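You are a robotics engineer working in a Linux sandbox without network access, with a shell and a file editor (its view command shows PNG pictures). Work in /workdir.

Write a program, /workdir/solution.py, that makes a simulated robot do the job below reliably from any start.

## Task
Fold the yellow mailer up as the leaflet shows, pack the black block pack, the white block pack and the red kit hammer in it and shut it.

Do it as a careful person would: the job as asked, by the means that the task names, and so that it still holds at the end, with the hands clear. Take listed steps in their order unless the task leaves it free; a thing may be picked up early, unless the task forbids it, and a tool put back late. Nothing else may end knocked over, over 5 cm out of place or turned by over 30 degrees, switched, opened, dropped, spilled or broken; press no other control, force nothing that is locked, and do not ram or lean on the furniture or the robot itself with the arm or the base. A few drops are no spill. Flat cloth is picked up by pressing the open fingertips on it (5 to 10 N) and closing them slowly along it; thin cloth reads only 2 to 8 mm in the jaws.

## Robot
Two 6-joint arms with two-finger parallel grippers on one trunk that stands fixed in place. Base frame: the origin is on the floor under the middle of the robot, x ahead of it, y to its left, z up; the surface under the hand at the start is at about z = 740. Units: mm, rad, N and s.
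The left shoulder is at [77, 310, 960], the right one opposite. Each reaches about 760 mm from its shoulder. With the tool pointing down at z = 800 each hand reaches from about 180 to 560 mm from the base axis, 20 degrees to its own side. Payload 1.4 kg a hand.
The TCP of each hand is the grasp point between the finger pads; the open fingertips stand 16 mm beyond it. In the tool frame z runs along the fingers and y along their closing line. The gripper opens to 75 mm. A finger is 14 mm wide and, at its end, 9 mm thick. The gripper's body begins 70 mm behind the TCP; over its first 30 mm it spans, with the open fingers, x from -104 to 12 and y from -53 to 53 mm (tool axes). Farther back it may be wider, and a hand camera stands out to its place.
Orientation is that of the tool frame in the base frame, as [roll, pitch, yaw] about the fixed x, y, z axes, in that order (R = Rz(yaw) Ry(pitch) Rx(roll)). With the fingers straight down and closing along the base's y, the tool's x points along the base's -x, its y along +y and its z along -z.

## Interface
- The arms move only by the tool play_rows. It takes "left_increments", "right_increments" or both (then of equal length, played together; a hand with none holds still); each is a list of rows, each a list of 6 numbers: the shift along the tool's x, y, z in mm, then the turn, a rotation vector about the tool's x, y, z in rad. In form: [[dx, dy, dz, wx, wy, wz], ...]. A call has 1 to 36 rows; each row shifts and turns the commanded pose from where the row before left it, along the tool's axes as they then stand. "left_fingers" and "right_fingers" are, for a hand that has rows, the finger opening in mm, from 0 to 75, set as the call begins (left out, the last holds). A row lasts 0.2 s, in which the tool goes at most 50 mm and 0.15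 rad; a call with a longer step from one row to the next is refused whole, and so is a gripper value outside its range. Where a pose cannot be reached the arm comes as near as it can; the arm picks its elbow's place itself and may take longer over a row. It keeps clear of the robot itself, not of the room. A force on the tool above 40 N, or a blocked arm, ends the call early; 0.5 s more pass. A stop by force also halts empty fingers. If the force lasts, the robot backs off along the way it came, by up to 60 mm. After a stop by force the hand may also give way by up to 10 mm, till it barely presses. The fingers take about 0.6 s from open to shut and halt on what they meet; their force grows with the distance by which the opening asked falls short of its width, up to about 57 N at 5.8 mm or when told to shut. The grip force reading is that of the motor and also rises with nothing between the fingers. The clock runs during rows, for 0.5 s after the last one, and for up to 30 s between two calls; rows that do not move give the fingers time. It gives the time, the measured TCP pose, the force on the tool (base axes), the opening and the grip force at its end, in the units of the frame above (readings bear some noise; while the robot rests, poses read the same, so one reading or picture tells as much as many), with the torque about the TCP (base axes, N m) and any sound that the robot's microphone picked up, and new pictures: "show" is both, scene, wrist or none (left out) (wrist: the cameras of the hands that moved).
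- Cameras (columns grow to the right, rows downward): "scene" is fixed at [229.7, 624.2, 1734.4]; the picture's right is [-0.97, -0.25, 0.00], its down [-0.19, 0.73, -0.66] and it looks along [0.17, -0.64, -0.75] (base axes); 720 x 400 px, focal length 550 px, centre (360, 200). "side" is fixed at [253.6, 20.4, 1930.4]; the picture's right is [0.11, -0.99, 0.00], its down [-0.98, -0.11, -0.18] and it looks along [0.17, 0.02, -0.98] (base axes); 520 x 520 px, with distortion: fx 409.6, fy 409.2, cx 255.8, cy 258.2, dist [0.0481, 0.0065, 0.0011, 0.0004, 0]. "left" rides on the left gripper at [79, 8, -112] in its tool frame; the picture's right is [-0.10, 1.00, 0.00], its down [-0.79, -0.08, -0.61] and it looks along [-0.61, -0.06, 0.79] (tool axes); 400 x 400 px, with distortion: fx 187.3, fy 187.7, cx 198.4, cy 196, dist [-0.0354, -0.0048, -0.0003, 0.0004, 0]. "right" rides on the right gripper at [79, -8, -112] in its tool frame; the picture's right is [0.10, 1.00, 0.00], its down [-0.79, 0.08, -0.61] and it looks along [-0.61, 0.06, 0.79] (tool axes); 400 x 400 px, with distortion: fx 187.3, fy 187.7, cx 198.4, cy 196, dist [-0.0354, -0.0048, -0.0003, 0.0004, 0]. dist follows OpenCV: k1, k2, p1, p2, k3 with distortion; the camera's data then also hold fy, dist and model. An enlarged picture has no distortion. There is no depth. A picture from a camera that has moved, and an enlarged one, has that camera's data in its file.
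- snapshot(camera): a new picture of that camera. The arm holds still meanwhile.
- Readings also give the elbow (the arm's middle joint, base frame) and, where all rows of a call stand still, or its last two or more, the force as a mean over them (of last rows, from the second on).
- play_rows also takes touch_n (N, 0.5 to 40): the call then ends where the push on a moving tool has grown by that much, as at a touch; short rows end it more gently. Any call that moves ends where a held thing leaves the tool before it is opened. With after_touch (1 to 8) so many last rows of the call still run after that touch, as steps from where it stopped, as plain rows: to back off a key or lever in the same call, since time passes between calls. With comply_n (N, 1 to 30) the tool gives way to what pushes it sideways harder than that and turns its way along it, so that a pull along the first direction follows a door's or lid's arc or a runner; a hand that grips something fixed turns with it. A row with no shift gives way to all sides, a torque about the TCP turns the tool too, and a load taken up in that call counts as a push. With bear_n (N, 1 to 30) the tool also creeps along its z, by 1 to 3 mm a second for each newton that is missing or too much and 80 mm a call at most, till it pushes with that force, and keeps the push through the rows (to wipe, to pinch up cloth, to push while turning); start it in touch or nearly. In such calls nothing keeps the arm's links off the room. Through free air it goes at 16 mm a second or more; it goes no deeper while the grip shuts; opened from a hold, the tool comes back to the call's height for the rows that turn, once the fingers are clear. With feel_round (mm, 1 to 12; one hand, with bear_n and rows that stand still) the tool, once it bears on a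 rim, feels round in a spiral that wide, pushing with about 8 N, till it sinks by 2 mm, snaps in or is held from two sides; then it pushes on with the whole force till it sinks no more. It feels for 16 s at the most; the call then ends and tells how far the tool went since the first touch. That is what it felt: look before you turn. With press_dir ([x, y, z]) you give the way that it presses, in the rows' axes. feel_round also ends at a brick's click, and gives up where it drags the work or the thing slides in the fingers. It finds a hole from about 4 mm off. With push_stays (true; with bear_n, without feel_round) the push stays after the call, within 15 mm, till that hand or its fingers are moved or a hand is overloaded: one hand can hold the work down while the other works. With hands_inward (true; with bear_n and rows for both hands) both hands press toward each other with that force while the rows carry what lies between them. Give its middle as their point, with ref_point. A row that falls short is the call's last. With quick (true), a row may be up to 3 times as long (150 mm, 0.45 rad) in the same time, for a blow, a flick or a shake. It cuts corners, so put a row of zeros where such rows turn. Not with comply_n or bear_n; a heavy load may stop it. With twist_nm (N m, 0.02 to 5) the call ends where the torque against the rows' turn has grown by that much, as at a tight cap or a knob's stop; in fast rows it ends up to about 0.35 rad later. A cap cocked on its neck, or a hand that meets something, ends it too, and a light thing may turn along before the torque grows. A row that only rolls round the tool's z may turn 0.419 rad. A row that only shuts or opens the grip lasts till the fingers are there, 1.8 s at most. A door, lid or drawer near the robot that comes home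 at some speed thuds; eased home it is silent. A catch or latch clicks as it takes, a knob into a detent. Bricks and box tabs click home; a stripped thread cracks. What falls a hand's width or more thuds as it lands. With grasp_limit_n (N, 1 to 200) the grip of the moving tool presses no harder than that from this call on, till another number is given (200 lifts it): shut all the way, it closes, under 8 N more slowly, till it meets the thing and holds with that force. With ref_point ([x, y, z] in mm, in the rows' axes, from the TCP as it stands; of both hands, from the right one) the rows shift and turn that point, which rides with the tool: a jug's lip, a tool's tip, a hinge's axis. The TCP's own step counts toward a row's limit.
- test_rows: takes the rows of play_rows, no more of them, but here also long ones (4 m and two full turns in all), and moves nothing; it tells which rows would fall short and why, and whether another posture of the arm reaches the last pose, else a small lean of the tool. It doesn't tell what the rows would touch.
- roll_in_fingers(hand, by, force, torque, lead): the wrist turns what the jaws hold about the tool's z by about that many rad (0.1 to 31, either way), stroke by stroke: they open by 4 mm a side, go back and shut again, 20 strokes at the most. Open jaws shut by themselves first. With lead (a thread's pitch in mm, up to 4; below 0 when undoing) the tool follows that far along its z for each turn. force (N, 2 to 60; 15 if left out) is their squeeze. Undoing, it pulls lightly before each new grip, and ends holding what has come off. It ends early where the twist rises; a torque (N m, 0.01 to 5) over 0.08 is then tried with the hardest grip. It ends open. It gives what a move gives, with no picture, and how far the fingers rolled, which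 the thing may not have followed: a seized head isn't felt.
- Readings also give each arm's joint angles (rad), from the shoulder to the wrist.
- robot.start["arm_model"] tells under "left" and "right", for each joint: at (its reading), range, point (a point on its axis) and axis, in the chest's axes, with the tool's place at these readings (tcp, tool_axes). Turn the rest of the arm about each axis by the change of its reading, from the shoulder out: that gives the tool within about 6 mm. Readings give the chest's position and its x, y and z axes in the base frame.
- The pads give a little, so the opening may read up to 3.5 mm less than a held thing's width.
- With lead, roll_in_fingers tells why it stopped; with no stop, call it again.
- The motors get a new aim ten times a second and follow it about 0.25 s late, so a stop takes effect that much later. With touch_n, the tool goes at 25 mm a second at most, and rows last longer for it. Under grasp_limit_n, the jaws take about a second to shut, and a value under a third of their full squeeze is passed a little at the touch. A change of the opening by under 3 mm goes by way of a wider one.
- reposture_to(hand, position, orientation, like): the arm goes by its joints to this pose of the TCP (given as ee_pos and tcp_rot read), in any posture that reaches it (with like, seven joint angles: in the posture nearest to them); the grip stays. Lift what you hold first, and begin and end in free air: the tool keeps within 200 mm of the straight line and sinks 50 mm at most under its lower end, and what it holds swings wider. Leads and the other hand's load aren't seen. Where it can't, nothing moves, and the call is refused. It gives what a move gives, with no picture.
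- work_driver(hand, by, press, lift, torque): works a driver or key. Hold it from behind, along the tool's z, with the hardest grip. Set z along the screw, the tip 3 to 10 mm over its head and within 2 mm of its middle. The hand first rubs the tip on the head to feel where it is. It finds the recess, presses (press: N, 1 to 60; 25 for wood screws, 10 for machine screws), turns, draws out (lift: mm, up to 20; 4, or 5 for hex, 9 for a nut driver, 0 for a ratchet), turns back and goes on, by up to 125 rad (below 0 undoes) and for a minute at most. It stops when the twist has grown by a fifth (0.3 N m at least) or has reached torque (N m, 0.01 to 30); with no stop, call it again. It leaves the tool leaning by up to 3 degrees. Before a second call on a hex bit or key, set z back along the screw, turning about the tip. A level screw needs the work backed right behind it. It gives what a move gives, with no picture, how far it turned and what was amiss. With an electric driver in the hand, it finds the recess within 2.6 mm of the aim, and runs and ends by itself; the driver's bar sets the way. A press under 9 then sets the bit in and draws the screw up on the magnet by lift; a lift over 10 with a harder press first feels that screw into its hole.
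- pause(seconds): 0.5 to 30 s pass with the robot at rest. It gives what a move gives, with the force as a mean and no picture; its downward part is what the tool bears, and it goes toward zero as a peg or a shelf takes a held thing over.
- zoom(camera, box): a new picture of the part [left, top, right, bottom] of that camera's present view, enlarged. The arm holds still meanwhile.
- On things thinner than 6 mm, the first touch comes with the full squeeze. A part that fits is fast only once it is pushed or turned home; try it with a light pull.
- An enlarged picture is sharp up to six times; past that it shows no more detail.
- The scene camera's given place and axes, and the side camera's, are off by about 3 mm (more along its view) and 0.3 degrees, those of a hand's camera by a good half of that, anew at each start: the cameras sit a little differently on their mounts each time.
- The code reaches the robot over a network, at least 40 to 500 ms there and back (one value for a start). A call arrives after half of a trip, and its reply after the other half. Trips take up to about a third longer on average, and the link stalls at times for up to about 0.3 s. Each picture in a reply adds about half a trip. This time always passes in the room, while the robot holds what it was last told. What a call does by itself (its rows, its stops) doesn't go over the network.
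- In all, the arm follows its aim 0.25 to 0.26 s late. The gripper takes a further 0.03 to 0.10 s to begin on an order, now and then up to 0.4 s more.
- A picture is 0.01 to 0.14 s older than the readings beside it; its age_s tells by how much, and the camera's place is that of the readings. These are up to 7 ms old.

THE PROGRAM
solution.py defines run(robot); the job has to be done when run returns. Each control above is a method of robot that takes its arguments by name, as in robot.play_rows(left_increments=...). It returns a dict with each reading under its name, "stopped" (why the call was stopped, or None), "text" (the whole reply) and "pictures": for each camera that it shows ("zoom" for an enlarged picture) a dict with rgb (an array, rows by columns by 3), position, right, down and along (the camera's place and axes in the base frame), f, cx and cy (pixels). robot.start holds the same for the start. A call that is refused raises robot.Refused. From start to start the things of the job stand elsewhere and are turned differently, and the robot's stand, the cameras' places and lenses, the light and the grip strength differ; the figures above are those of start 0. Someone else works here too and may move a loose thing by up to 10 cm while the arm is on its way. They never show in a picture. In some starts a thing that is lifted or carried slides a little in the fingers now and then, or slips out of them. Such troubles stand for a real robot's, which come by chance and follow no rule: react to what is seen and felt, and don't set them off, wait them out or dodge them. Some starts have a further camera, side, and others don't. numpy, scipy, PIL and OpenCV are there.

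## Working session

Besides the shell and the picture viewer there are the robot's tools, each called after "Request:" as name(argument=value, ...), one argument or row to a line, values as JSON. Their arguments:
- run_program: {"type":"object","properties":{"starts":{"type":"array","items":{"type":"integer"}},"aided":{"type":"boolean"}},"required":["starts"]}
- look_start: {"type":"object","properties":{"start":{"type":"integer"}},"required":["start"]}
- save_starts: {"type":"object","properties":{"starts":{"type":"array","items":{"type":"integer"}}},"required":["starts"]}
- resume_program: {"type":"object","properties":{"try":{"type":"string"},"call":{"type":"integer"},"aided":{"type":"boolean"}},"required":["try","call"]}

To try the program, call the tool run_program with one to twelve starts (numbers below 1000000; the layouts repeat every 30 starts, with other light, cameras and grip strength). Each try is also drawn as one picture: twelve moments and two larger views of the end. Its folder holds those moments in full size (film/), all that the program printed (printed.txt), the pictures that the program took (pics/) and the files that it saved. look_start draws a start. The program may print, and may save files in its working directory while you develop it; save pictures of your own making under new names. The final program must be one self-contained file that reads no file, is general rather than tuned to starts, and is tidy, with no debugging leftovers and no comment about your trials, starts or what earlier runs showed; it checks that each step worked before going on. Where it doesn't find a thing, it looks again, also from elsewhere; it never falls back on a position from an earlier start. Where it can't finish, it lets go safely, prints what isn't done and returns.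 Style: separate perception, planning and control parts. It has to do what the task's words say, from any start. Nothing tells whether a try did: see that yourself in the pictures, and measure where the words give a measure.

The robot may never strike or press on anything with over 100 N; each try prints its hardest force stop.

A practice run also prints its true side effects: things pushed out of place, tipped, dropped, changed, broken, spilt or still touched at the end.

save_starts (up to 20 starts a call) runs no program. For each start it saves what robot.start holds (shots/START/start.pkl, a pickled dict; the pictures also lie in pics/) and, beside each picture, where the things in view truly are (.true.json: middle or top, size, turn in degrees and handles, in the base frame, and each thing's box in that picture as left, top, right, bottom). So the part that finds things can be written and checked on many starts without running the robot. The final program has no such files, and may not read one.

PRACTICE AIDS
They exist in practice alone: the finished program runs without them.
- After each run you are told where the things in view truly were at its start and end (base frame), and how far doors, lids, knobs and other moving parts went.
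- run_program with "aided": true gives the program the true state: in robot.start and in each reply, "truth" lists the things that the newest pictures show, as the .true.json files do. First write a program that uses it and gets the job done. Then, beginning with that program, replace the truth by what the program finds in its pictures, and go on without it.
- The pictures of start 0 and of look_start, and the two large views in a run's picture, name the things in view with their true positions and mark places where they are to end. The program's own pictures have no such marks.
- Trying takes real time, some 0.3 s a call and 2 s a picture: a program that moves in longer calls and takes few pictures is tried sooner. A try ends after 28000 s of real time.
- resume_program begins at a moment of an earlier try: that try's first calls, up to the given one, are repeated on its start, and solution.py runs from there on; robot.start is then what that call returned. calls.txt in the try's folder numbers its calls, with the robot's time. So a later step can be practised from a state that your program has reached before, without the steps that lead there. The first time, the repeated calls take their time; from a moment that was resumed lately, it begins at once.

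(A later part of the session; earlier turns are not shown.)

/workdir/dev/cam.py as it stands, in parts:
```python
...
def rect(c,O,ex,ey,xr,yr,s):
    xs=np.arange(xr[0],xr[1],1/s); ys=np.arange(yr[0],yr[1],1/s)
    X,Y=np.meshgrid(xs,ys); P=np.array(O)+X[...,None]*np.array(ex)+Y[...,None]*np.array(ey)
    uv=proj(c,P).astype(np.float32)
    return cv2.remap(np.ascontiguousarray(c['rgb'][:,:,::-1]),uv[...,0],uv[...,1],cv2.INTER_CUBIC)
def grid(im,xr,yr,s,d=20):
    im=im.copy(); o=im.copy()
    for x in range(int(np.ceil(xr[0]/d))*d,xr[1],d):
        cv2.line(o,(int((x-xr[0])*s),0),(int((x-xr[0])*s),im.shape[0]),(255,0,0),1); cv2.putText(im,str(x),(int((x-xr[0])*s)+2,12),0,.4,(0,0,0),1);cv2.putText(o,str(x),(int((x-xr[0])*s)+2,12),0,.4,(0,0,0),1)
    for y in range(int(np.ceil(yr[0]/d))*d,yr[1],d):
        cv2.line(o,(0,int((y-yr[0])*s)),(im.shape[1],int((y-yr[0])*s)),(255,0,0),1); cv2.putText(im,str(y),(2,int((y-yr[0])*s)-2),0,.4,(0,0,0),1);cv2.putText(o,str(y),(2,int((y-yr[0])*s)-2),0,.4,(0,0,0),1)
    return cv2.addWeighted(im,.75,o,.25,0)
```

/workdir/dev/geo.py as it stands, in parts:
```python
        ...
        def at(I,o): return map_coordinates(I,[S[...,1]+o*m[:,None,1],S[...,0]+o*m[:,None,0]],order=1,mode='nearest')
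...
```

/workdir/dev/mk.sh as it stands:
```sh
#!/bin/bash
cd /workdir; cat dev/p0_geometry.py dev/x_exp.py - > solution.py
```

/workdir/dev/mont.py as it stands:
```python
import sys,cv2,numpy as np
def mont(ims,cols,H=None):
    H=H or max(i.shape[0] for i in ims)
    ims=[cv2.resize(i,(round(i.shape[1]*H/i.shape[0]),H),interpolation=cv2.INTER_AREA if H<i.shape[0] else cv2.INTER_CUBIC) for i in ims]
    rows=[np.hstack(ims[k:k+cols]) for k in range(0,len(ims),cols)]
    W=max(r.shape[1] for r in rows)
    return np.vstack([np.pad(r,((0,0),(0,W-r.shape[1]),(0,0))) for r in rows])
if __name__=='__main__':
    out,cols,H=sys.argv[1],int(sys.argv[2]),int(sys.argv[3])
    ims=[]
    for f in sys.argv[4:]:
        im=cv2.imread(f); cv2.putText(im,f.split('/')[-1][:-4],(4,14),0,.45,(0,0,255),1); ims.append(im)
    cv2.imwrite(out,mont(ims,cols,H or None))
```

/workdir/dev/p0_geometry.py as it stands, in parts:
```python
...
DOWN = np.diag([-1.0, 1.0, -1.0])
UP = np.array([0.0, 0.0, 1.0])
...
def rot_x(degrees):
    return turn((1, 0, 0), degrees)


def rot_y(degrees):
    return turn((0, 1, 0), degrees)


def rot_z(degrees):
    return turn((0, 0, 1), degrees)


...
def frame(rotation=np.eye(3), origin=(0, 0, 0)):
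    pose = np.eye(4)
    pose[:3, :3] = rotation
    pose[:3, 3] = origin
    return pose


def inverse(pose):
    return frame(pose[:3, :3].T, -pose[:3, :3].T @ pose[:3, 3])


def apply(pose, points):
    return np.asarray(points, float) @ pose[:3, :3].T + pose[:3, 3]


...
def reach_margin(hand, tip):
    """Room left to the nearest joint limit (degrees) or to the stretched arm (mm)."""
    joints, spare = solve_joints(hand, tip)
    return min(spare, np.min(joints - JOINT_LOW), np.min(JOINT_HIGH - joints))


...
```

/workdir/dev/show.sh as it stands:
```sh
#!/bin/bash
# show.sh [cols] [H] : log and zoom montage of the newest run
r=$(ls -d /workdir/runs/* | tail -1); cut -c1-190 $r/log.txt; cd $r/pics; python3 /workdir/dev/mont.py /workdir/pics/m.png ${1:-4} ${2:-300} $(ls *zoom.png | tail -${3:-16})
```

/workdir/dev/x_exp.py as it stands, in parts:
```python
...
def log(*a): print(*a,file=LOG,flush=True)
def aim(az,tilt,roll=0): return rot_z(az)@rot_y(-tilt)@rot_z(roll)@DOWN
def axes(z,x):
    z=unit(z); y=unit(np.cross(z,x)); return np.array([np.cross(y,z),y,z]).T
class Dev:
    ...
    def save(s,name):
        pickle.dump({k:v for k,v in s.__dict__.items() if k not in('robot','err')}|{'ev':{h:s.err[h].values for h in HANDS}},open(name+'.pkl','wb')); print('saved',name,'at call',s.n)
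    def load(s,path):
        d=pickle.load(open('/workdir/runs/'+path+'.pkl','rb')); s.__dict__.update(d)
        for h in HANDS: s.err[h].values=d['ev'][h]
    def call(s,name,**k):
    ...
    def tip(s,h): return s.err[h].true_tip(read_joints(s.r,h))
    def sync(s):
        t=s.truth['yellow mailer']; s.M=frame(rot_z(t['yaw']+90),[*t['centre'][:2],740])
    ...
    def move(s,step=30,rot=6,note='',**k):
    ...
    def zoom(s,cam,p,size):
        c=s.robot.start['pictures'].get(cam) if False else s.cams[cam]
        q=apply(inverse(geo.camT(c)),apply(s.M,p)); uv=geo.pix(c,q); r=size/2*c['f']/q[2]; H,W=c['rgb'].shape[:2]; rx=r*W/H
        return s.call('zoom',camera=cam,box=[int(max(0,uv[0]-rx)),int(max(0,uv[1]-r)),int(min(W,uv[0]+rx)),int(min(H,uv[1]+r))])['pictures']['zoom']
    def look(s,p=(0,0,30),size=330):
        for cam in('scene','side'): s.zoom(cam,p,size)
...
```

Request:
resume_program(
  try="020_start0",
  call=31,
  aided=true,
)

```text
start 0: the program ran to its end; ended at 112 s after 11 calls; force stops 0; side effects: none; picture: runs/021_start0/film.png
truly, at the start (base frame, mm): yellow mailer middle [382.0, -214.0, 741.0], turned -98.0 degrees; black block pack middle [414.0, 159.0, 756.0], turned -121.0 degrees; yellow mailer inside top [386.0, -214.0, 743.0], turned -98.0 degrees; white block pack middle [490.0, 122.0, 756.0], turned -118.0 degrees; red kit hammer middle [605.0, 65.0, 756.0], turned -26.0 degrees; black two-by-six brick middle [374.0, 441.0, 746.0], turned -91.0 degrees; black two-by-six brick middle [324.0, 438.0, 746.0], turned 92.0 degrees; yellow two-by-two brick middle [423.0, 453.0, 746.0], turned 95.0 degrees; white base plate middle [380.0, 579.0, 742.0], turned -88.0 degrees; black two-by-four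 brick middle [426.0, 395.0, 746.0], turned 86.0 degrees; yellow mailer front wall middle [282.0, -200.0, 741.0], turned to 0.0 degrees (shut 90.0, open 0.0); black two-by-four brick middle [374.0, 364.0, 746.0], turned 88.0 degrees; black two-by-four brick middle [324.0, 362.0, 746.0], turned -90.0 degrees; yellow mailer left front ear middle [302.0, -66.0, 741.0], turned to -0.0 degrees (shut 90.0, open 0.0); yellow mailer left outer wall middle [403.0, -71.0, 741.0], turned to 0.0 degrees (shut 90.0, open 0.0); black two-by-four brick middle [420.0, 329.0, 746.0], turned -88.0 degrees
truly, at the end (base frame, mm): yellow mailer middle [383.0, -214.0, 741.0], turned -98.0 degrees; black block pack middle [414.0, 159.0, 756.0], turned -121.0 degrees; yellow mailer inside top [387.0, -214.0, 743.0], turned -98.0 degrees; white block pack middle [490.0, 122.0, 756.0], turned -118.0 degrees; red kit hammer middle [605.0, 65.0, 756.0], turned -26.0 degrees; yellow mailer right back ear middle [464.0, -361.0, 744.0], turned to 5.1 degrees (shut 90.0, open 0.0); yellow mailer right outer wall middle [363.0, -356.0, 742.0], turned to 0.0 degrees (shut 90.0, open 0.0); yellow mailer right lid wing middle [567.0, -365.0, 742.0], turned to 0.1 degrees (shut 90.0, open 0.0); yellow mailer right wall top middle [357.0, -395.0, 742.0], turned to -0.0 degrees (shut 90.0, open 0.0); yellow mailer back wall middle [484.0, -228.0, 741.0], turned to -0.0 degrees (shut 90.0, open 0.0); yellow mailer right inner wall middle [352.0, -433.0, 742.0], turned to -0.0 degrees (shut 90.0, open 0.0); yellow mailer lid middle [584.0, -242.0, 741.0], turned to 0.0 degrees (shut 90.0, open 0.0); yellow mailer right front ear middle [264.0, -333.0, 742.0], turned to 0.0 degrees (shut 90.0, open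 0.0); yellow mailer front wall middle [282.0, -199.0, 742.0], turned to 0.0 degrees (shut 90.0, open 0.0); yellow mailer tuck flap middle [679.0, -256.0, 741.0], turned to -0.0 degrees (shut 90.0, open 0.0); yellow mailer left back ear middle [502.0, -94.0, 742.0], turned to 0.0 degrees (shut 90.0, open 0.0)
truly, parts that move: yellow mailer front wall turns from 90 (shut) to 0 (open) degrees: 0 at the start, 0 to 0 on the way, 0 at the end; yellow mailer left front ear turns from 90 (shut) to 0 (open) degrees: -0 at the start, -0 to -0 on the way, -0 at the end; yellow mailer left outer wall turns from 90 (shut) to 0 (open) degrees: 0 at the start, 0 to 0 on the way, 0 at the end; yellow mailer right inner wall turns from 90 (shut) to 0 (open) degrees: 0 at the start, 0 to 0 on the way, -0 at the end; yellow mailer right wall top turns from 90 (shut) to 0 (open) degrees: 0 at the start, 0 to 0 on the way, -0 at the end; yellow mailer right outer wall turns from 90 (shut) to 0 (open) degrees: 0 at the start, 0 to 0.1 on the way, 0 at the end; yellow mailer right front ear turns from 90 (shut) to 0 (open) degrees: -0 at the start, -0 to -0 on the way, 0 at the end; yellow mailer right back ear turns from 90 (shut) to 0 (open) degrees: 0 at the start, 0 to 5.1 on the way, 5.1 at the end
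saved free at call 42
```

```bash
cd /workdir; dev/show.sh 2 300
```

```text
32 a50 r at [ 96.6 -87.3 -13.5] err [  1.6   9.1 -16.5] push [-0.1  0.  -8. ] F 9 w 20.6  | [[383, -213, 742], -98, 0] rbe=5
[[383, -214, 742], -98, 0] rbe=5 0.0
[[383, -214, 742], -98, 0] rbe=5 0.0
[[383, -214, 742], -98, 0] rbe=5 0.0
38 unload r at [ 94.4 -95.1  -1.8] err [-0.6  1.3 -4.8] push [0.1 0.2 1.2] F 3 w 0.0  | [[383, -214, 742], -98, 0] rbe=5
39 open r at [ 93.6 -94.4  10. ] err [-1.4 -3.  -0. ] push [0.1 0.8 0.2] F 1 w 75.0  | [[383, -214, 741], -98, 0] rbe=5
40 away r at [ 94.1 -95.4  78.1] err [-0.9  1.  -1.9] push [0.  0.2 0.6] F 7 w 75.0  | [[383, -214, 741], -98, 0] rbe=5
[[383, -214, 741], -98, 0] rbe=5
[[383, -214, 741], -98, 0] rbe=5
```

```bash
cd /workdir; dev/mk.sh <<'E'
def run(robot):
    d=Dev(robot); d.load('020_start0/closed')
    def Q(v,z,t,w): return frame(rot_x(t)@DOWN,(95,v,z))@frame(origin=(0,-w/2-9,0))   # far outer corner
    w=63; d.at['right']=np.array([0,w/2+9,0]); v0=-96.4
    def ear():
        t=d.truth['yellow mailer right back ear']; T=inverse(d.M)@d.tip('right'); w=d.r['right_width']
        log('    ear',t['now'],'near',apply(T,(0,-w/2,0)),'edge z %.1f'%(1.4+61.5*np.sin(np.radians(t['now']))),'tilt %.1f'%np.degrees(np.arcsin(T[1,2])),'grip',d.r['right_gripper_force'],w)
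    ear()
    d.move(right=[(Q(v0,3,-5,w),(0,0,-14))],rot=3,note='a'); ear()
    d.move(right=[(Q(v0,3,-10,w),(0,0,-16))]*2,rot=3,note='a',grasp_limit_n=14); ear()
    for k in range(2): d.call('pause',seconds=5); ear()
    for a in range(14,61,4):
        d.move(right=[(Q(v0,3,-a,w),(0,0,-16))],rot=2,note='a'); ear()
        if a==18: d.zoom('scene',(95,-160,20),60)
        if d.r['right_width']<50: break
    d.call('pause',seconds=3); ear()
E
```

```text
(no output)
```

Request:
resume_program(
  try="020_start0",
  call=31,
  aided=true,
)

```text
start 0: the program ran to its end; ended at 107 s after 18 calls; force stops 0; side effects: kitbox right back ear is still touched; picture: runs/022_start0/film.png
truly, at the start (base frame, mm): yellow mailer middle [382.0, -214.0, 741.0], turned -98.0 degrees; black block pack middle [414.0, 159.0, 756.0], turned -121.0 degrees; yellow mailer inside top [386.0, -214.0, 743.0], turned -98.0 degrees; white block pack middle [490.0, 122.0, 756.0], turned -118.0 degrees; red kit hammer middle [605.0, 65.0, 756.0], turned -26.0 degrees; black two-by-six brick middle [374.0, 441.0, 746.0], turned -91.0 degrees; black two-by-six brick middle [324.0, 438.0, 746.0], turned 92.0 degrees; yellow two-by-two brick middle [423.0, 453.0, 746.0], turned 95.0 degrees; white base plate middle [380.0, 579.0, 742.0], turned -88.0 degrees; black two-by-four brick middle [426.0, 395.0, 746.0], turned 86.0 degrees; yellow mailer front wall middle [282.0, -200.0, 741.0], turned to 0.0 degrees (shut 90.0, open 0.0); black two-by-four brick middle [374.0, 364.0, 746.0], turned 88.0 degrees; black two-by-four brick middle [324.0, 362.0, 746.0], turned -90.0 degrees; yellow mailer left front ear middle [302.0, -66.0, 741.0], turned to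 -0.0 degrees (shut 90.0, open 0.0); yellow mailer left outer wall middle [403.0, -71.0, 741.0], turned to 0.0 degrees (shut 90.0, open 0.0); black two-by-four brick middle [420.0, 329.0, 746.0], turned -88.0 degrees
truly, at the end (base frame, mm): yellow mailer middle [383.0, -214.0, 742.0], turned -98.0 degrees; black block pack middle [414.0, 159.0, 756.0], turned -121.0 degrees; yellow mailer inside top [387.0, -214.0, 743.0], turned -98.0 degrees; white block pack middle [490.0, 122.0, 756.0], turned -118.0 degrees; red kit hammer middle [605.0, 65.0, 756.0], turned -26.0 degrees; yellow mailer right back ear middle [466.0, -347.0, 768.0], turned to 59.8 degrees (shut 90.0, open 0.0); yellow mailer right outer wall middle [363.0, -356.0, 742.0], turned to 0.1 degrees (shut 90.0, open 0.0); yellow mailer right lid wing middle [567.0, -365.0, 742.0], turned to 0.1 degrees (shut 90.0, open 0.0); yellow mailer back wall middle [484.0, -228.0, 741.0], turned to 0.0 degrees (shut 90.0, open 0.0); yellow mailer right wall top middle [357.0, -395.0, 742.0], turned to -0.0 degrees (shut 90.0, open 0.0); yellow mailer right inner wall middle [352.0, -433.0, 742.0], turned to -0.0 degrees (shut 90.0, open 0.0); yellow mailer lid middle [583.0, -242.0, 741.0], turned to 0.0 degrees (shut 90.0, open 0.0); yellow mailer right front ear middle [264.0, -333.0, 742.0], turned to -0.0 degrees (shut 90.0, open 0.0); yellow mailer front wall middle [282.0, -199.0, 742.0], turned to -0.0 degrees (shut 90.0, open 0.0); yellow mailer tuck flap middle [679.0, -256.0, 742.0], turned to -0.0 degrees (shut 90.0, open 0.0); yellow mailer left back ear middle [501.0, -94.0, 742.0], turned to 0.0 degrees (shut 90.0, open 0.0)
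truly, parts that move: yellow mailer front wall turns from 90 (shut) to 0 (open) degrees: 0 at the start, 0 to 0 on the way, -0 at the end; yellow mailer left front ear turns from 90 (shut) to 0 (open) degrees: -0 at the start, -0 to -0 on the way, -0 at the end; yellow mailer left outer wall turns from 90 (shut) to 0 (open) degrees: 0 at the start, 0 to 0 on the way, 0 at the end; yellow mailer right back ear turns from 90 (shut) to 0 (open) degrees: 0.1 at the start, 0.1 to 59.8 on the way, 59.8 at the end; yellow mailer right outer wall turns from 90 (shut) to 0 (open) degrees: 0.1 at the start, 0.1 to 0.1 on the way, 0.1 at the end; yellow mailer right wall top turns from 90 (shut) to 0 (open) degrees: -0 at the start, -0 to -0 on the way, -0 at the end; yellow mailer right lid wing turns from 90 (shut) to 0 (open) degrees: 0.1 at the start, 0.1 to 0.1 on the way, 0.1 at the end; yellow mailer right inner wall turns from 90 (shut) to 0 (open) degrees: -0 at the start, -0 to -0 on the way, -0 at the end
```

```bash
cd /workdir; dev/show.sh 2 400 | grep -v ' a r at'
```

```text
    ear 0.1 near [  95.4 -170.7   -0. ] edge z 1.5 tilt 1.6 grip 6.4 65.3
    ear 6.7 near [  94.7 -169.     6.8] edge z 8.6 tilt -5.0 grip 5.1 61.0
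    ear 11.5 near [  95.2 -168.    11.7] edge z 13.7 tilt -9.6 grip 9.0 59.6
    ear 11.5 near [  95.2 -168.1   11.7] edge z 13.7 tilt -9.6 grip 8.3 59.7
    ear 12.3 near [  95.1 -167.9   12.8] edge z 14.5 tilt -10.4 grip 11.6 57.1
    ear 15.9 near [  94.8 -166.4   16.6] edge z 18.2 tilt -14.0 grip 10.2 56.8
    ear 20.2 near [  94.9 -164.5   20.8] edge z 22.6 tilt -18.1 grip 8.5 56.8
    ear 24.5 near [  95.4 -161.6   25.5] edge z 26.9 tilt -22.1 grip 12.3 53.9
    ear 28.1 near [  94.6 -159.7   28.3] edge z 30.4 tilt -25.8 grip 9.9 53.5
    ear 32.0 near [  94.9 -157.6   32.6] edge z 34.0 tilt -29.6 grip 10.0 53.5
    ear 36.3 near [  94.6 -155.    35.3] edge z 37.8 tilt -33.8 grip 8.6 53.4
    ear 40.3 near [  94.9 -151.4   38.7] edge z 41.2 tilt -37.5 grip 13.1 52.3
    ear 44.1 near [  94.7 -148.3   41.9] edge z 44.2 tilt -41.6 grip 11.5 52.1
    ear 48.1 near [  94.7 -145.7   45.1] edge z 47.2 tilt -45.7 grip 11.2 52.2
    ear 51.8 near [  94.8 -141.9   47.7] edge z 49.7 tilt -49.3 grip 10.3 52.2
    ear 55.7 near [  94.1 -139.1   49.8] edge z 52.2 tilt -53.2 grip 10.4 52.2
    ear 59.7 near [  94.1 -134.9   51.9] edge z 54.5 tilt -57.3 grip 10.2 52.2
    ear 59.8 near [  94.2 -134.7   52.5] edge z 54.6 tilt -57.3 grip 9.8 52.0
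```

View /workdir/pics/m.png

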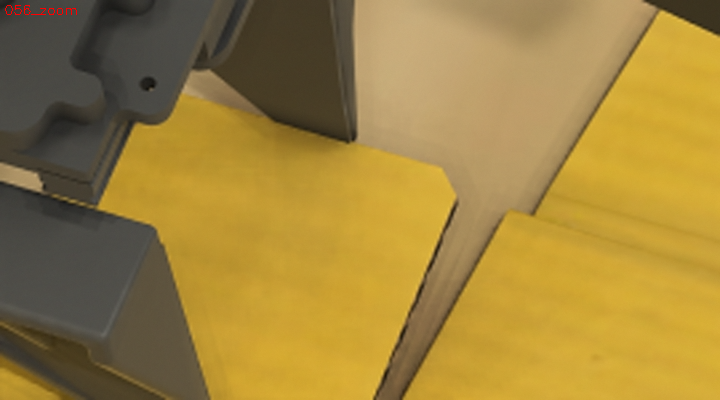

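```bash
cd /workdir
dev/mk.sh <<'E'
def run(robot):
    d=Dev(robot); d.load('020_start0/closed')
    def Q(v,z,t,w): return frame(rot_x(t)@DOWN,(95,v,z))@frame(origin=(0,-w/2-9,0))   # far outer corner
    w=60; d.at['right']=np.array([0,w/2+9,0]); v0=-98
    def ear(n): log('    ear',n,d.truth['yellow mailer right back ear']['now'],d.r['time'])
    d.move(right=[(Q(v0,3,0,w),(0,0,-16))]*3,rot=3,note='a',grasp_limit_n=15)
    d.move(right=[(Q(v0,3,-55,w),(0,0,-16))],rot=4,note='a'); ear('held')
    d.move(right=[(Q(v0,3,-55,w),(0,0,-2))],note='unload')
    d.move(right=[Q(v0+5,8,-55,w)]*3,right_fingers=75,note='open'); ear('open')
    d.move(right=[Q(v0,90,-30,w)],note='away'); ear('away')
    for k in (1,3,20): d.call('pause',seconds=k); ear('rest')
    d.save('free')
    d.at['right']=np.array([0,-37.5,0])
    def P(v,z,t=3): return frame(rot_x(t)@DOWN,(95,v,z))@frame(origin=(0,37.5,0))
    d.move(right=[P(-175,80,20),P(-175,8,20),P(-150,8,20),P(-130,25,15),P(-108,40,0)],step=10,note='90'); ear('held')
    d.move(right=[P(-130,25,15),P(-160,10,20)],step=10,note='free'); ear('free'); d.call('pause',seconds=5); ear('rest')
    d.move(right=[P(-130,25,15),P(-108,40,0),P(-82,42,-20)],step=10,note='120'); ear('held')
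    d.move(right=[P(-108,40,0),P(-130,25,15),P(-160,10,20)],step=10,note='free'); ear('free'); d.call('pause',seconds=5); ear('rest')
    d.save('e120')
E
```

```text
(no output)
```

Request:
resume_program(
  try="020_start0",
  call=31,
  aided=true,
)

```text
start 0: the program crashed; ended at 83 s after 3 calls; force stops 0; side effects: none; picture: runs/023_start0/film.png
truly, at the start (base frame, mm): yellow mailer middle [382.0, -214.0, 741.0], turned -98.0 degrees; black block pack middle [414.0, 159.0, 756.0], turned -121.0 degrees; yellow mailer inside top [386.0, -214.0, 743.0], turned -98.0 degrees; white block pack middle [490.0, 122.0, 756.0], turned -118.0 degrees; red kit hammer middle [605.0, 65.0, 756.0], turned -26.0 degrees; black two-by-six brick middle [374.0, 441.0, 746.0], turned -91.0 degrees; black two-by-six brick middle [324.0, 438.0, 746.0], turned 92.0 degrees; yellow two-by-two brick middle [423.0, 453.0, 746.0], turned 95.0 degrees; white base plate middle [380.0, 579.0, 742.0], turned -88.0 degrees; black two-by-four brick middle [426.0, 395.0, 746.0], turned 86.0 degrees; yellow mailer front wall middle [282.0, -200.0, 741.0], turned to 0.0 degrees (shut 90.0, open 0.0); black two-by-four brick middle [374.0, 364.0, 746.0], turned 88.0 degrees; black two-by-four brick middle [324.0, 362.0, 746.0], turned -90.0 degrees; yellow mailer left front ear middle [302.0, -66.0, 741.0], turned to -0.0 degrees (shut 90.0, open 0.0); yellow mailer left outer wall middle [403.0, -71.0, 741.0], turned to 0.0 degrees (shut 90.0, open 0.0); black two-by-four brick middle [420.0, 329.0, 746.0], turned -88.0 degrees
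truly, at the end (base frame, mm): yellow mailer middle [383.0, -211.0, 742.0], turned -98.0 degrees; black block pack middle [414.0, 159.0, 756.0], turned -121.0 degrees; yellow mailer inside top [387.0, -211.0, 743.0], turned -98.0 degrees; white block pack middle [490.0, 122.0, 756.0], turned -118.0 degrees; red kit hammer middle [605.0, 65.0, 756.0], turned -26.0 degrees; yellow mailer right back ear middle [465.0, -355.0, 755.0], turned to 26.2 degrees (shut 90.0, open 0.0); yellow mailer right outer wall middle [363.0, -353.0, 742.0], turned to 0.1 degrees (shut 90.0, open 0.0); yellow mailer right lid wing middle [567.0, -362.0, 742.0], turned to 0.2 degrees (shut 90.0, open 0.0); yellow mailer back wall middle [484.0, -225.0, 742.0], turned to -0.0 degrees (shut 90.0, open 0.0); yellow mailer right wall top middle [358.0, -392.0, 742.0], turned to -0.0 degrees (shut 90.0, open 0.0); yellow mailer right inner wall middle [353.0, -430.0, 742.0], turned to -0.0 degrees (shut 90.0, open 0.0); yellow mailer lid middle [584.0, -239.0, 742.0], turned to 0.0 degrees (shut 90.0, open 0.0); yellow mailer right front ear middle [265.0, -331.0, 742.0], turned to 0.1 degrees (shut 90.0, open 0.0); yellow mailer front wall middle [282.0, -197.0, 742.0], turned to -0.0 degrees (shut 90.0, open 0.0); yellow mailer tuck flap middle [680.0, -252.0, 742.0], turned to -0.0 degrees (shut 90.0, open 0.0); yellow mailer left back ear middle [502.0, -91.0, 742.0], turned to 0.0 degrees (shut 90.0, open 0.0)
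truly, parts that move: yellow mailer front wall turns from 90 (shut) to 0 (open) degrees: 0 at the start, 0 to 0 on the way, -0 at the end; yellow mailer left front ear turns from 90 (shut) to 0 (open) degrees: -0 at the start, -0 to -0 on the way, -0 at the end; yellow mailer left outer wall turns from 90 (shut) to 0 (open) degrees: 0 at the start, 0 to 0 on the way, 0 at the end; yellow mailer right back ear turns from 90 (shut) to 0 (open) degrees: 0.1 at the start, 0.1 to 56.3 on the way, 26.2 at the end; yellow mailer right outer wall turns from 90 (shut) to 0 (open) degrees: 0.1 at the start, 0 to 0.1 on the way, 0.1 at the end; yellow mailer right wall top turns from 90 (shut) to 0 (open) degrees: -0 at the start, -0 to -0 on the way, -0 at the end; yellow mailer right lid wing turns from 90 (shut) to 0 (open) degrees: 0.1 at the start, 0.1 to 0.2 on the way, 0.2 at the end; yellow mailer right inner wall turns from 90 (shut) to 0 (open) degrees: -0 at the start, -0 to -0 on the way, -0 at the end
Traceback (most recent call last):
  File "solution.py", line 331, in run
    d.move(right=[(Q(v0,3,-55,w),(0,0,-2))],note='unload')
    ~~~~~~^^^^^^^^^^^^^^^^^^^^^^^^^^^^^^^^^^^^^^^^^^^^^^^^
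  File "solution.py", line 285, in move
    s.call('play_rows',**kk)
    ~~~~~~^^^^^^^^^^^^^^^^^^
  File "solution.py", line 250, in call
    if r.get('stopped') and not k.get('touch_n'): raise RuntimeError(r['stopped'])
                                                  ^^^^^^^^^^^^^^^^^^^^^^^^^^^^^^^^
RuntimeError: stopped in row 8 (right hand): the held thing left the tool; the commanded pose is now the measured one
```

```bash
cd /workdir; cut -c1-170 $(ls -d runs/*|tail -1)/log.txt
```

```text
32 a r at [  94.6 -101.     1.1] err [-0.4 -3.  -1.9] push [  0.4   0.3 -15.5] F 15 w 59.8  | [[383, -214, 742], -98, 0] rbe=1
33 a r at [ 95.  -97.9  -2.5] err [ 0.   0.1 -5.5] push [ -0.2   0.4 -14.1] F 14 w 52.5  | [[383, -212, 742], -98, 0] rbe=56
    ear held 56.3 80.8
   TEXT stopped in row 8 (right hand): the held thing left the tool; the commanded pose is now the measured one
```

```bash
cd /workdir; dev/mk.sh <<'E'
def run(robot):
    d=Dev(robot); d.load('020_start0/closed')
    def Q(v,z,t,w): return frame(rot_x(t)@DOWN,(95,v,z))@frame(origin=(0,-w/2-9,0))   # far outer corner
    w=60; d.at['right']=np.array([0,w/2+9,0]); v0=-98
    def ear(n): log('    ear',n,d.truth['yellow mailer right back ear']['now'],d.r['time'])
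    d.move(right=[(Q(v0,3,0,w),(0,0,-16))]*3,rot=3,note='a',grasp_limit_n=15)
    d.move(right=[(Q(v0,3,-55,w),(0,0,-16))],rot=4,note='a'); ear('held')
    d.move(right=[(Q(v0,3,-55,w),(0,0,-2)),Q(v0+5,8,-55,w)],right_fingers=75,note='open'); ear('open')
    d.move(right=[Q(v0,90,-30,w)],note='away'); ear('away')
    for k in (1,3,20): d.call('pause',seconds=k); ear('rest')
    d.save('free'); d.sync()
    d.at['right']=np.array([0,-37.5,0])
    def P(v,z,t=3): return frame(rot_x(t)@DOWN,(95,v,z))@frame(origin=(0,37.5,0))
    RL2=aim(-40,45,0)
    d.move(left=[frame(RL2,(95,80,90)),frame(RL2,(95,80,10))],step=20,note='over',left_fingers=0)
    d.move(left=[frame(RL2,(95,80,4)),(frame(RL2,(95,80,4)),(0,0,-8))],step=3,note='press')
    d.move(right=[P(-175,80,20),P(-175,8,20),P(-150,8,20),P(-130,25,15),P(-106,40,0)],step=10,note='90'); ear('held')
    d.move(right=[P(-130,25,15),P(-160,10,20)],step=10,note='free'); ear('free'); d.call('pause',seconds=5); ear('rest')
    d.move(right=[P(-130,25,15),P(-108,40,0),P(-82,42,-5)],step=10,note='120'); ear('held')
    d.move(right=[P(-108,40,0),P(-130,25,15),P(-160,10,20)],step=10,note='free'); ear('free'); d.call('pause',seconds=5); ear('rest')
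    d.save('e120')
    d.move(right=[P(-130,25,15),P(-108,40,0),P(-82,42,0),P(-65,25,0)],step=10,note='150'); ear('held')
    d.move(right=[P(-82,42,0),P(-108,40,0),P(-140,25,5)],step=10,note='free'); ear('free'); d.call('pause',seconds=5); ear('rest')
    d.move(right=[P(-108,40,0),P(-82,42,0),P(-65,25,0),P(-60,6,0)],step=10,note='180'); ear('held')
    d.move(right=[P(-65,25,0),P(-82,42,0),P(-108,40,0),P(-140,25,5)],step=10,note='free'); ear('free'); d.call('pause',seconds=5); ear('rest')
    d.call('pause',seconds=30); ear('rest')
    d.save('e180')
E
```

```text
(no output)
```

Request:
resume_program(
  try="020_start0",
  call=31,
  aided=true,
)

```text
start 0: the program ran to its end; ended at 198 s after 22 calls; force stops 0; side effects: kitbox back is still touched; picture: runs/024_start0/film.png
truly, at the start (base frame, mm): yellow mailer middle [382.0, -214.0, 741.0], turned -98.0 degrees; black block pack middle [414.0, 159.0, 756.0], turned -121.0 degrees; yellow mailer inside top [386.0, -214.0, 743.0], turned -98.0 degrees; white block pack middle [490.0, 122.0, 756.0], turned -118.0 degrees; red kit hammer middle [605.0, 65.0, 756.0], turned -26.0 degrees; black two-by-six brick middle [374.0, 441.0, 746.0], turned -91.0 degrees; black two-by-six brick middle [324.0, 438.0, 746.0], turned 92.0 degrees; yellow two-by-two brick middle [423.0, 453.0, 746.0], turned 95.0 degrees; white base plate middle [380.0, 579.0, 742.0], turned -88.0 degrees; black two-by-four brick middle [426.0, 395.0, 746.0], turned 86.0 degrees; yellow mailer front wall middle [282.0, -200.0, 741.0], turned to 0.0 degrees (shut 90.0, open 0.0); black two-by-four brick middle [374.0, 364.0, 746.0], turned 88.0 degrees; black two-by-four brick middle [324.0, 362.0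, 746.0], turned -90.0 degrees; yellow mailer left front ear middle [302.0, -66.0, 741.0], turned to -0.0 degrees (shut 90.0, open 0.0); yellow mailer left outer wall middle [403.0, -71.0, 741.0], turned to 0.0 degrees (shut 90.0, open 0.0); black two-by-four brick middle [420.0, 329.0, 746.0], turned -88.0 degrees
truly, at the end (base frame, mm): yellow mailer middle [383.0, -211.0, 742.0], turned -98.0 degrees; black block pack middle [414.0, 159.0, 756.0], turned -121.0 degrees; yellow mailer inside top [387.0, -212.0, 743.0], turned -98.0 degrees; white block pack middle [490.0, 122.0, 756.0], turned -118.0 degrees; red kit hammer middle [605.0, 65.0, 756.0], turned -26.0 degrees; yellow mailer right back ear middle [468.0, -330.0, 772.0], turned to 87.6 degrees (shut 90.0, open 0.0); yellow mailer left back ear middle [502.0, -92.0, 742.0], turned to 0.1 degrees (shut 90.0, open 0.0); yellow mailer back wall middle [484.0, -226.0, 741.0], turned to 0.0 degrees (shut 90.0, open 0.0); yellow mailer left outer wall middle [403.0, -69.0, 742.0], turned to 0.0 degrees (shut 90.0, open 0.0); yellow mailer right outer wall middle [363.0, -354.0, 742.0], turned to -0.0 degrees (shut 90.0, open 0.0); yellow mailer right lid wing middle [567.0, -362.0, 742.0], turned to 0.1 degrees (shut 90.0, open 0.0); yellow mailer left lid wing middle [602.0, -117.0, 742.0], turned to 0.1 degrees (shut 90.0, open 0.0); yellow mailer left wall top middle [408.0, -30.0, 742.0], turned to -0.0 degrees (shut 90.0, open 0.0); yellow mailer right wall top middle [358.0, -392.0, 742.0], turned to 0.0 degrees (shut 90.0, open 0.0); yellow mailer lid middle [584.0, -239.0, 741.0], turned to 0.0 degrees (shut 90.0, open 0.0); yellow mailer left inner wall middle [414.0, 8.0, 742.0], turned to -0.0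 degrees (shut 90.0, open 0.0)
truly, parts that move: yellow mailer front wall turns from 90 (shut) to 0 (open) degrees: 0 at the start, 0 to 0 on the way, -0 at the end; yellow mailer left front ear turns from 90 (shut) to 0 (open) degrees: -0 at the start, -0 to -0 on the way, -0 at the end; yellow mailer left outer wall turns from 90 (shut) to 0 (open) degrees: 0 at the start, 0 to 0.1 on the way, 0 at the end; yellow mailer right back ear turns from 90 (shut) to 0 (open) degrees: 0.1 at the start, 0.1 to 169.5 on the way, 87.6 at the end; yellow mailer right outer wall turns from 90 (shut) to 0 (open) degrees: 0.1 at the start, 0 to 0.1 on the way, -0 at the end; yellow mailer right wall top turns from 90 (shut) to 0 (open) degrees: -0 at the start, -0 to -0 on the way, 0 at the end; yellow mailer right lid wing turns from 90 (shut) to 0 (open) degrees: 0.1 at the start, 0.1 to 0.2 on the way, 0.1 at the end; yellow mailer right inner wall turns from 90 (shut) to 0 (open) degrees: -0 at the start, -0 to -0 on the way, -0 at the end
saved free at call 38
saved e120 at call 46
saved e180 at call 53
```

```bash
cd /workdir; cut -c1-170 $(ls -d runs/*|tail -1)/log.txt
```

```text
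32 a r at [  94.6 -101.     1.1] err [-0.4 -3.  -1.9] push [  0.4   0.3 -15.5] F 15 w 59.8  | [[383, -214, 742], -98, 0] rbe=1
33 a r at [ 94.5 -98.1  -2.8] err [-0.5 -0.1 -5.8] push [ -0.2   0.7 -14.1] F 16 w 52.6  | [[383, -212, 742], -98, 0] rbe=56
    ear held 56.5 80.8
34 open r at [ 97.2 -96.2  11.7] err [ 2.2 -3.2  3.7] push [-0.5  0.5 -0.6] F 6 w 74.7  | [[383, -211, 741], -98, 0] rbe=24
    ear open 24.6 84.1
35 away r at [ 95.  -96.   88.4] err [-0.   2.  -1.6] push [0.3 0.1 0.2] F 3 w 74.8  | [[383, -211, 742], -98, 0] rbe=24
    ear away 24.6 85.8
    ear rest 24.6 87.4
    ear rest 24.6 91.0
    ear rest 24.6 111.6
39 over l at [95.3 80.8 12.5] err [0.3 0.8 2.5] push [ 0.1 -0.5 -0.8] F 4 w 0.1  | [[383, -211, 742], -98, 0] rbe=24
40 press l at [92.8 82.6  4. ] err [-2.2  2.6 -0. ] push [ 1.  -1.2 -9.3] F 8 w 0.1  | [[383, -211, 742], -98, 0] rbe=24
41 90 r at [  95.4 -109.6   42. ] err [ 0.4 -3.6  2. ] push [ 0.   0.3 -0.6] F 4 w 74.8  | [[383, -211, 742], -98, 0] rbe=88
    ear held 88.5 125.6
42 free r at [  95.7 -158.2   12.5] err [0.7 1.8 2.5] push [ 0.   0.  -0.9] F 1 w 74.8  | [[383, -211, 742], -98, 0] rbe=42
    ear free 42.6 127.7
    ear rest 42.6 133.3
   ARMGAP 120 22
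44 120 r at [ 96.7 -87.5  43.6] err [ 1.7 -5.5  1.6] push [-0.1  0.9 -0.4] F 3 w 74.8  | [[383, -211, 742], -98, 0] rbe=115
    ear held 115.8 136.0
45 free r at [  94.9 -159.2   11.2] err [-0.1  0.8  1.2] push [ 0.1  0.3 -0.5] F 2 w 74.8  | [[383, -211, 742], -98, 0] rbe=57
    ear free 57.7 138.6
    ear rest 57.7 144.2
   ARMGAP 150 16
47 150 r at [ 93.9 -70.5  28.3] err [-1.1 -5.5  3.3] push [ 0.1  0.5 -1. ] F 2 w 74.8  | [[383, -211, 742], -98, 0] rbe=144
    ear held 144.7 147.5
   ARMGAP free 18
48 free r at [  97.6 -140.5   26.5] err [ 2.6 -0.5  1.5] push [ 0.1  0.1 -0.8] F 3 w 74.8  | [[383, -211, 742], -98, 0] rbe=74
    ear free 74.1 150.2
    ear rest 74.1 155.8
   ARMGAP 180 16
50 180 r at [ 95.9 -60.6  11.5] err [ 0.9 -0.6  5.5] push [ 0.2 -0.2 -2.1] F 3 w 74.7  | [[383, -211, 742], -98, 0] rbe=169
    ear held 169.5 158.9
   ARMGAP free 17
51 free r at [  96.  -140.7   26.1] err [ 1.  -0.7  1.1] push [ 0.1  0.2 -0.6] F 1 w 74.8  | [[383, -211, 742], -98, 0] rbe=87
    ear free 87.6 162.0
    ear rest 87.6 167.6
    ear rest 87.6 198.2
```

```bash
cd /workdir
cat >> dev/x_exp.py <<'E'
def HF(o,d):
    d=np.array([*d,0.]); return frame(np.array([d,np.cross(UP,d),UP]).T,(*o,0))
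HFS={'front':HF((-66.5,0),(-1,0)),'back':HF((66.5,0),(1,0)),'right':HF((0,-108),(0,-1)),'left':HF((0,108),(0,1))}
def tool(H,x,y,z,lean=0,cam=1,off=0,side=0):
    """fingertip pose in hinge frame H; lean>0 points inward; cam=+1: camera toward +y; off: the point (x,y,z) lies that far outward of the middle; side>0 points toward +y"""
    R=rot_y(lean)@rot_x(side)@axes((0,0,-1),(0,cam,0)); out=rot_y(lean)@(1,0,0)
    return H@frame(R,np.array([x,y,z])-off*out)
def span(d,h,H,L,y,cam,a=55,press=16,grip=15,gapmm=5,side=0):
    x=L+gapmm; d.at[h]=np.array([0,-8.*cam,0]); P=lambda z:tool(H,x,y,z,2,cam,37.5,side)
    assert (inverse(H)@P(0))[0,1]*cam>0
    d.move(**{h:[P(110),P(12)],h+'_fingers':75},note='over')
    d.move(**{h:[P(2),(P(2),(0,0,-press))]},step=3,rot=2,note='press')
    d.move(**{h:[(P(2),(0,0,-press))]*9,h+'_fingers':0},grasp_limit_n=grip,note='close')
    w=d.r[h+'_width']; assert w>L-15,w
    d.at[h]=np.array([0,-(w/2+9)*cam,0]); x0=apply(inverse(d.M@H)@d.tip(h),d.at[h])[0]; Q=lambda t,dx=0,z=3:tool(H,x0+dx,y,z,-t,cam,-w/2-9,side)
    d.move(**{h:[(Q(a),(0,0,-press))]},rot=4,note='span')
    d.move(**{h:[(Q(a),(0,0,-2)),Q(a,-5,8)],h+'_fingers':75},note='open')
    d.move(**{h:[Q(30,0,100)]},note='away')
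def hold(d,h,p,az,tilt,f=9,w=0,roll=0):
    R=aim(az,tilt,roll); d.at[h]=np.zeros(3)
    d.move(**{h:[frame(R,(*p,100)),frame(R,(*p,12))],h+'_fingers':w},step=25,note='over')
    d.move(**{h:[frame(R,(*p,4)),(frame(R,(*p,4)),(0,0,-f))]},step=3,note='hold')
def unhold(d,h,z=100):
    T=inverse(d.M)@d.goal[h]; d.move(**{h:[T,frame(origin=(0,0,15))@T,frame(origin=(0,0,z))@T]},step=15,note='unhold')
def park(d,h): d.move(**{h:inverse(d.M)@frame(aim(0,10),[330,-480 if h=='right' else 230,980])},note='park')
E
dev/mk.sh <<'E'
def run(robot):
    d=Dev(robot); d.load('005_start0/cal'); H=HFS['front']
    span(d,'right',H,71.2,-45,1); d.sync(); d.save('span')
    d.move(right=tool(H,80,30,100,0,1,37.5))
    hold(d,'left',(30,70),-50,45)
    d.at['right']=np.array([0,37.5,0])
    def E(a,r,lean): return tool(H,r*np.cos(np.radians(a)),-10,r*np.sin(np.radians(a)),lean,1,37.5)
    d.move(right=[tool(H,78,-10,8,15,1,37.5)],step=15,note='behind')
    d.move(right=[E(15,60,15),E(30,55,15),E(45,52,10)],step=8,note='45')
    d.move(right=[E(60,52,5)],step=4,note='60')
    d.move(right=[E(50,52,8)],step=4,note='50')
    d.move(right=[E(75,52,0),E(90,52,0)],step=4,note='90')
    d.move(right=[E(80,52,0)],step=4,note='80')
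    d.look((-66,0,30),300)
    d.save('f90')
E
```

```text
(no output)
```

Request:
resume_program(
  try="005_start0",
  call=26,
  aided=true,
)

```text
start 0: the program crashed; ended at 82 s after 4 calls; force stops 1, the hardest at 40 N; side effects: none; picture: runs/025_start0/film.png
truly, at the start (base frame, mm): yellow mailer middle [382.0, -214.0, 741.0], turned -98.0 degrees; black block pack middle [414.0, 159.0, 756.0], turned -121.0 degrees; yellow mailer inside top [386.0, -214.0, 743.0], turned -98.0 degrees; white block pack middle [490.0, 122.0, 756.0], turned -118.0 degrees; red kit hammer middle [605.0, 65.0, 756.0], turned -26.0 degrees; black two-by-six brick middle [374.0, 441.0, 746.0], turned -91.0 degrees; black two-by-six brick middle [324.0, 438.0, 746.0], turned 92.0 degrees; yellow two-by-two brick middle [423.0, 453.0, 746.0], turned 95.0 degrees; white base plate middle [380.0, 579.0, 742.0], turned -88.0 degrees; black two-by-four brick middle [426.0, 395.0, 746.0], turned 86.0 degrees; yellow mailer front wall middle [282.0, -200.0, 741.0], turned to 0.0 degrees (shut 90.0, open 0.0); black two-by-four brick middle [374.0, 364.0, 746.0], turned 88.0 degrees; black two-by-four brick middle [324.0, 362.0, 746.0], turned -90.0 degrees; yellow mailer left front ear middle [302.0, -66.0, 741.0], turned to -0.0 degrees (shut 90.0, open 0.0); yellow mailer left outer wall middle [403.0, -71.0, 741.0], turned to 0.0 degrees (shut 90.0, open 0.0); black two-by-four brick middle [420.0, 329.0, 746.0], turned -88.0 degrees
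truly, at the end (base frame, mm): yellow mailer middle [384.0, -213.0, 741.0], turned -99.0 degrees; black block pack middle [414.0, 159.0, 756.0], turned -121.0 degrees; yellow mailer inside top [388.0, -214.0, 743.0], turned -99.0 degrees; white block pack middle [490.0, 122.0, 756.0], turned -118.0 degrees; red kit hammer middle [605.0, 65.0, 756.0], turned -26.0 degrees; yellow mailer front wall middle [286.0, -199.0, 754.0], turned to 21.3 degrees (shut 90.0, open 0.0); yellow mailer left front ear middle [307.0, -65.0, 754.0], turned to 0.0 degrees (shut 90.0, open 0.0); yellow mailer left outer wall middle [406.0, -71.0, 742.0], turned to 0.1 degrees (shut 90.0, open 0.0); yellow mailer left wall top middle [411.0, -32.0, 742.0], turned to -0.0 degrees (shut 90.0, open 0.0); yellow mailer right front ear middle [267.0, -332.0, 754.0], turned to 0.0 degrees (shut 90.0, open 0.0); yellow mailer back wall middle [485.0, -228.0, 742.0], turned to 0.0 degrees (shut 90.0, open 0.0); yellow mailer left inner wall middle [417.0, 5.0, 742.0], turned to -0.0 degrees (shut 90.0, open 0.0); yellow mailer left back ear middle [504.0, -95.0, 742.0], turned to 0.0 degrees (shut 90.0, open 0.0); yellow mailer right outer wall middle [363.0, -356.0, 742.0], turned to 0.0 degrees (shut 90.0, open 0.0); yellow mailer right wall top middle [357.0, -394.0, 742.0], turned to -0.0 degrees (shut 90.0, open 0.0); yellow mailer right back ear middle [464.0, -362.0, 742.0], turned to 0.0 degrees (shut 90.0, open 0.0)
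truly, parts that move: yellow mailer front wall turns from 90 (shut) to 0 (open) degrees: 0 at the start, 0 to 21.3 on the way, 21.3 at the end; yellow mailer left front ear turns from 90 (shut) to 0 (open) degrees: -0 at the start, -0 to -0 on the way, 0 at the end; yellow mailer left outer wall turns from 90 (shut) to 0 (open) degrees: 0 at the start, 0 to 0.1 on the way, 0.1 at the end; yellow mailer right inner wall turns from 90 (shut) to 0 (open) degrees: 0 at the start, 0 to 0 on the way, 0 at the end; yellow mailer right wall top turns from 90 (shut) to 0 (open) degrees: 0 at the start, 0 to 0 on the way, -0 at the end; yellow mailer right outer wall turns from 90 (shut) to 0 (open) degrees: 0 at the start, 0 to 0 on the way, 0 at the end; yellow mailer right front ear turns from 90 (shut) to 0 (open) degrees: -0 at the start, -0 to -0 on the way, 0 at the end; yellow mailer right back ear turns from 90 (shut) to 0 (open) degrees: 0 at the start, 0 to 0 on the way, 0 at the end
Traceback (most recent call last):
  File "solution.py", line 351, in run
    span(d,'right',H,71.2,-45,1); d.sync(); d.save('span')
    ~~~~^^^^^^^^^^^^^^^^^^^^^^^^
  File "solution.py", line 339, in span
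    d.move(**{h:[(Q(a),(0,0,-press))]},rot=4,note='span')
    ~~~~~~^^^^^^^^^^^^^^^^^^^^^^^^^^^^^^^^^^^^^^^^^^^^^^^
  File "solution.py", line 285, in move
    s.call('play_rows',**kk)
    ~~~~~~^^^^^^^^^^^^^^^^^^
  File "solution.py", line 250, in call
    if r.get('stopped') and not k.get('touch_n'): raise RuntimeError(r['stopped'])
                                                  ^^^^^^^^^^^^^^^^^^^^^^^^^^^^^^^^
RuntimeError: stopped in row 15 (right hand): the force on the tool passed its limit at 40 N (the readings are from after the stop); the commanded pose is now the measured one
```

```bash
cd /workdir; dev/show.sh 2 300
```

```text
27 over r at [-94.9  46.6  16.5] err [2.3 1.6 2.9] push [ 0.6 -0.4 -2.5] F 3 w 75.1  | [[382, -214, 741], -98, 0] 
28 press r at [-99.5  45.7   2.6] err [-2.3  0.7 -0.9] push [ -0.1  -0.1 -15.2] F 14 w 75.0  | [[382, -214, 741], -98, 0] 
29 close r at [-98.4  46.1   2.7] err [-1.2  1.1 -0.9] push [ -0.3  -0.  -15. ] F 14 w 69.4  | [[382, -214, 742], -98, 0] 
   MARGIN span right -10 [ 22.7  69.  -25.7   7.5  24.7  71.2]
   TEXT stopped in row 15 (right hand): the force on the tool passed its limit at 40 N (the readings are from after the stop); the commanded pose is now the measured onedev/show.sh: line 3: cd: /workdir/runs/025_start0/pics: No such file or directory
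ls: cannot access '*zoom.png': No such file or directory
Traceback (most recent call last):
  File "/workdir/dev/mont.py", line 13, in <module>
    cv2.imwrite(out,mont(ims,cols,H or None))
                    ~~~~^^^^^^^^^^^^^^^^^^^^
  File "/workdir/dev/mont.py", line 6, in mont
    W=max(r.shape[1] for r in rows)
ValueError: max() iterable argument is empty
```

```bash
cd /workdir; cat > /tmp/a.py <<'E'
import sys; sys.path.insert(0,'dev')
from p0_geometry import *
for z in (745,800,850):
  print('z',z)
  for r in (120,160,200,250,300,350,400,450,500,550,600,650,700):
    o=[]
    for roll in (0,90):
        ok=[t for t in range(-80,100,2) if reach_margin('right',frame(rot_y(-t)@rot_z(roll)@DOWN,(60+r,-300,z)))>2]
        o.append((ok[0],ok[-1]) if ok else None)
    print(' ',r,*o,end=';')
  print()
E
python3 /tmp/a.py
cat > /tmp/b.py <<'E'
import sys; sys.path.insert(0,'dev')
import cam,numpy as np,cv2,mont
ims=[]
for s in (0,5):
  for z in (860,890):
    for n in('side','scene'):
        c=cam.load(f'shots/{s}/pics/000_{n}')
        im=cam.grid(cam.rect(c,(0,0,z),(0,-1,0),(-1,0,0),(-550,550),(-250,150),0.7),(-550,550),(-250,150),.7,50); ims.append(im)
cv2.imwrite('pics/m.png',mont.mont(ims,2))
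E
python3 /tmp/b.py
```

```text
z 745
  120 (-76, 12) (-76, 98);  160 (-66, 20) (-66, 98);  200 (-58, 30) (-58, 22);  250 (-46, 40) (-50, 34);  300 (-38, 54) (-42, 48);  350 (-28, 60) (-32, 54);  400 (-18, 64) (-24, 60);  450 (-8, 70) (-16, 66);  500 (4, 76) (-6, 72);  550 (14, 82) (6, 78);  600 (26, 88) (16, 86);  650 (38, 96) (28, 98);  700 (50, 98) (42, 98);
z 800
  120 (-72, 24) (-70, 98);  160 (-62, 30) (-60, 98);  200 (-52, 36) (-52, 28);  250 (-42, 44) (-44, 36);  300 (-32, 56) (-36, 48);  350 (-24, 66) (-28, 60);  400 (-16, 70) (-20, 66);  450 (-6, 74) (-12, 70);  500 (6, 80) (-4, 76);  550 (16, 84) (6, 82);  600 (28, 90) (18, 88);  650 (38, 98) (30, 98);  700 (50, 98) (42, 98);
z 850
  120 (-64, 38) (-58, 98);  160 (-52, 48) (-50, 98);  200 (-44, 48) (-44, 40);  250 (-36, 52) (-36, 44);  300 (-26, 60) (-30, 52);  350 (-18, 74) (-22, 68);  400 (-10, 76) (-16, 70);  450 (-2, 80) (-8, 76);  500 (8, 84) (0, 80);  550 (18, 88) (10, 86);  600 (30, 94) (20, 92);  650 (40, 98) (32, 98);  700 (52, 98) (44, 98);
```

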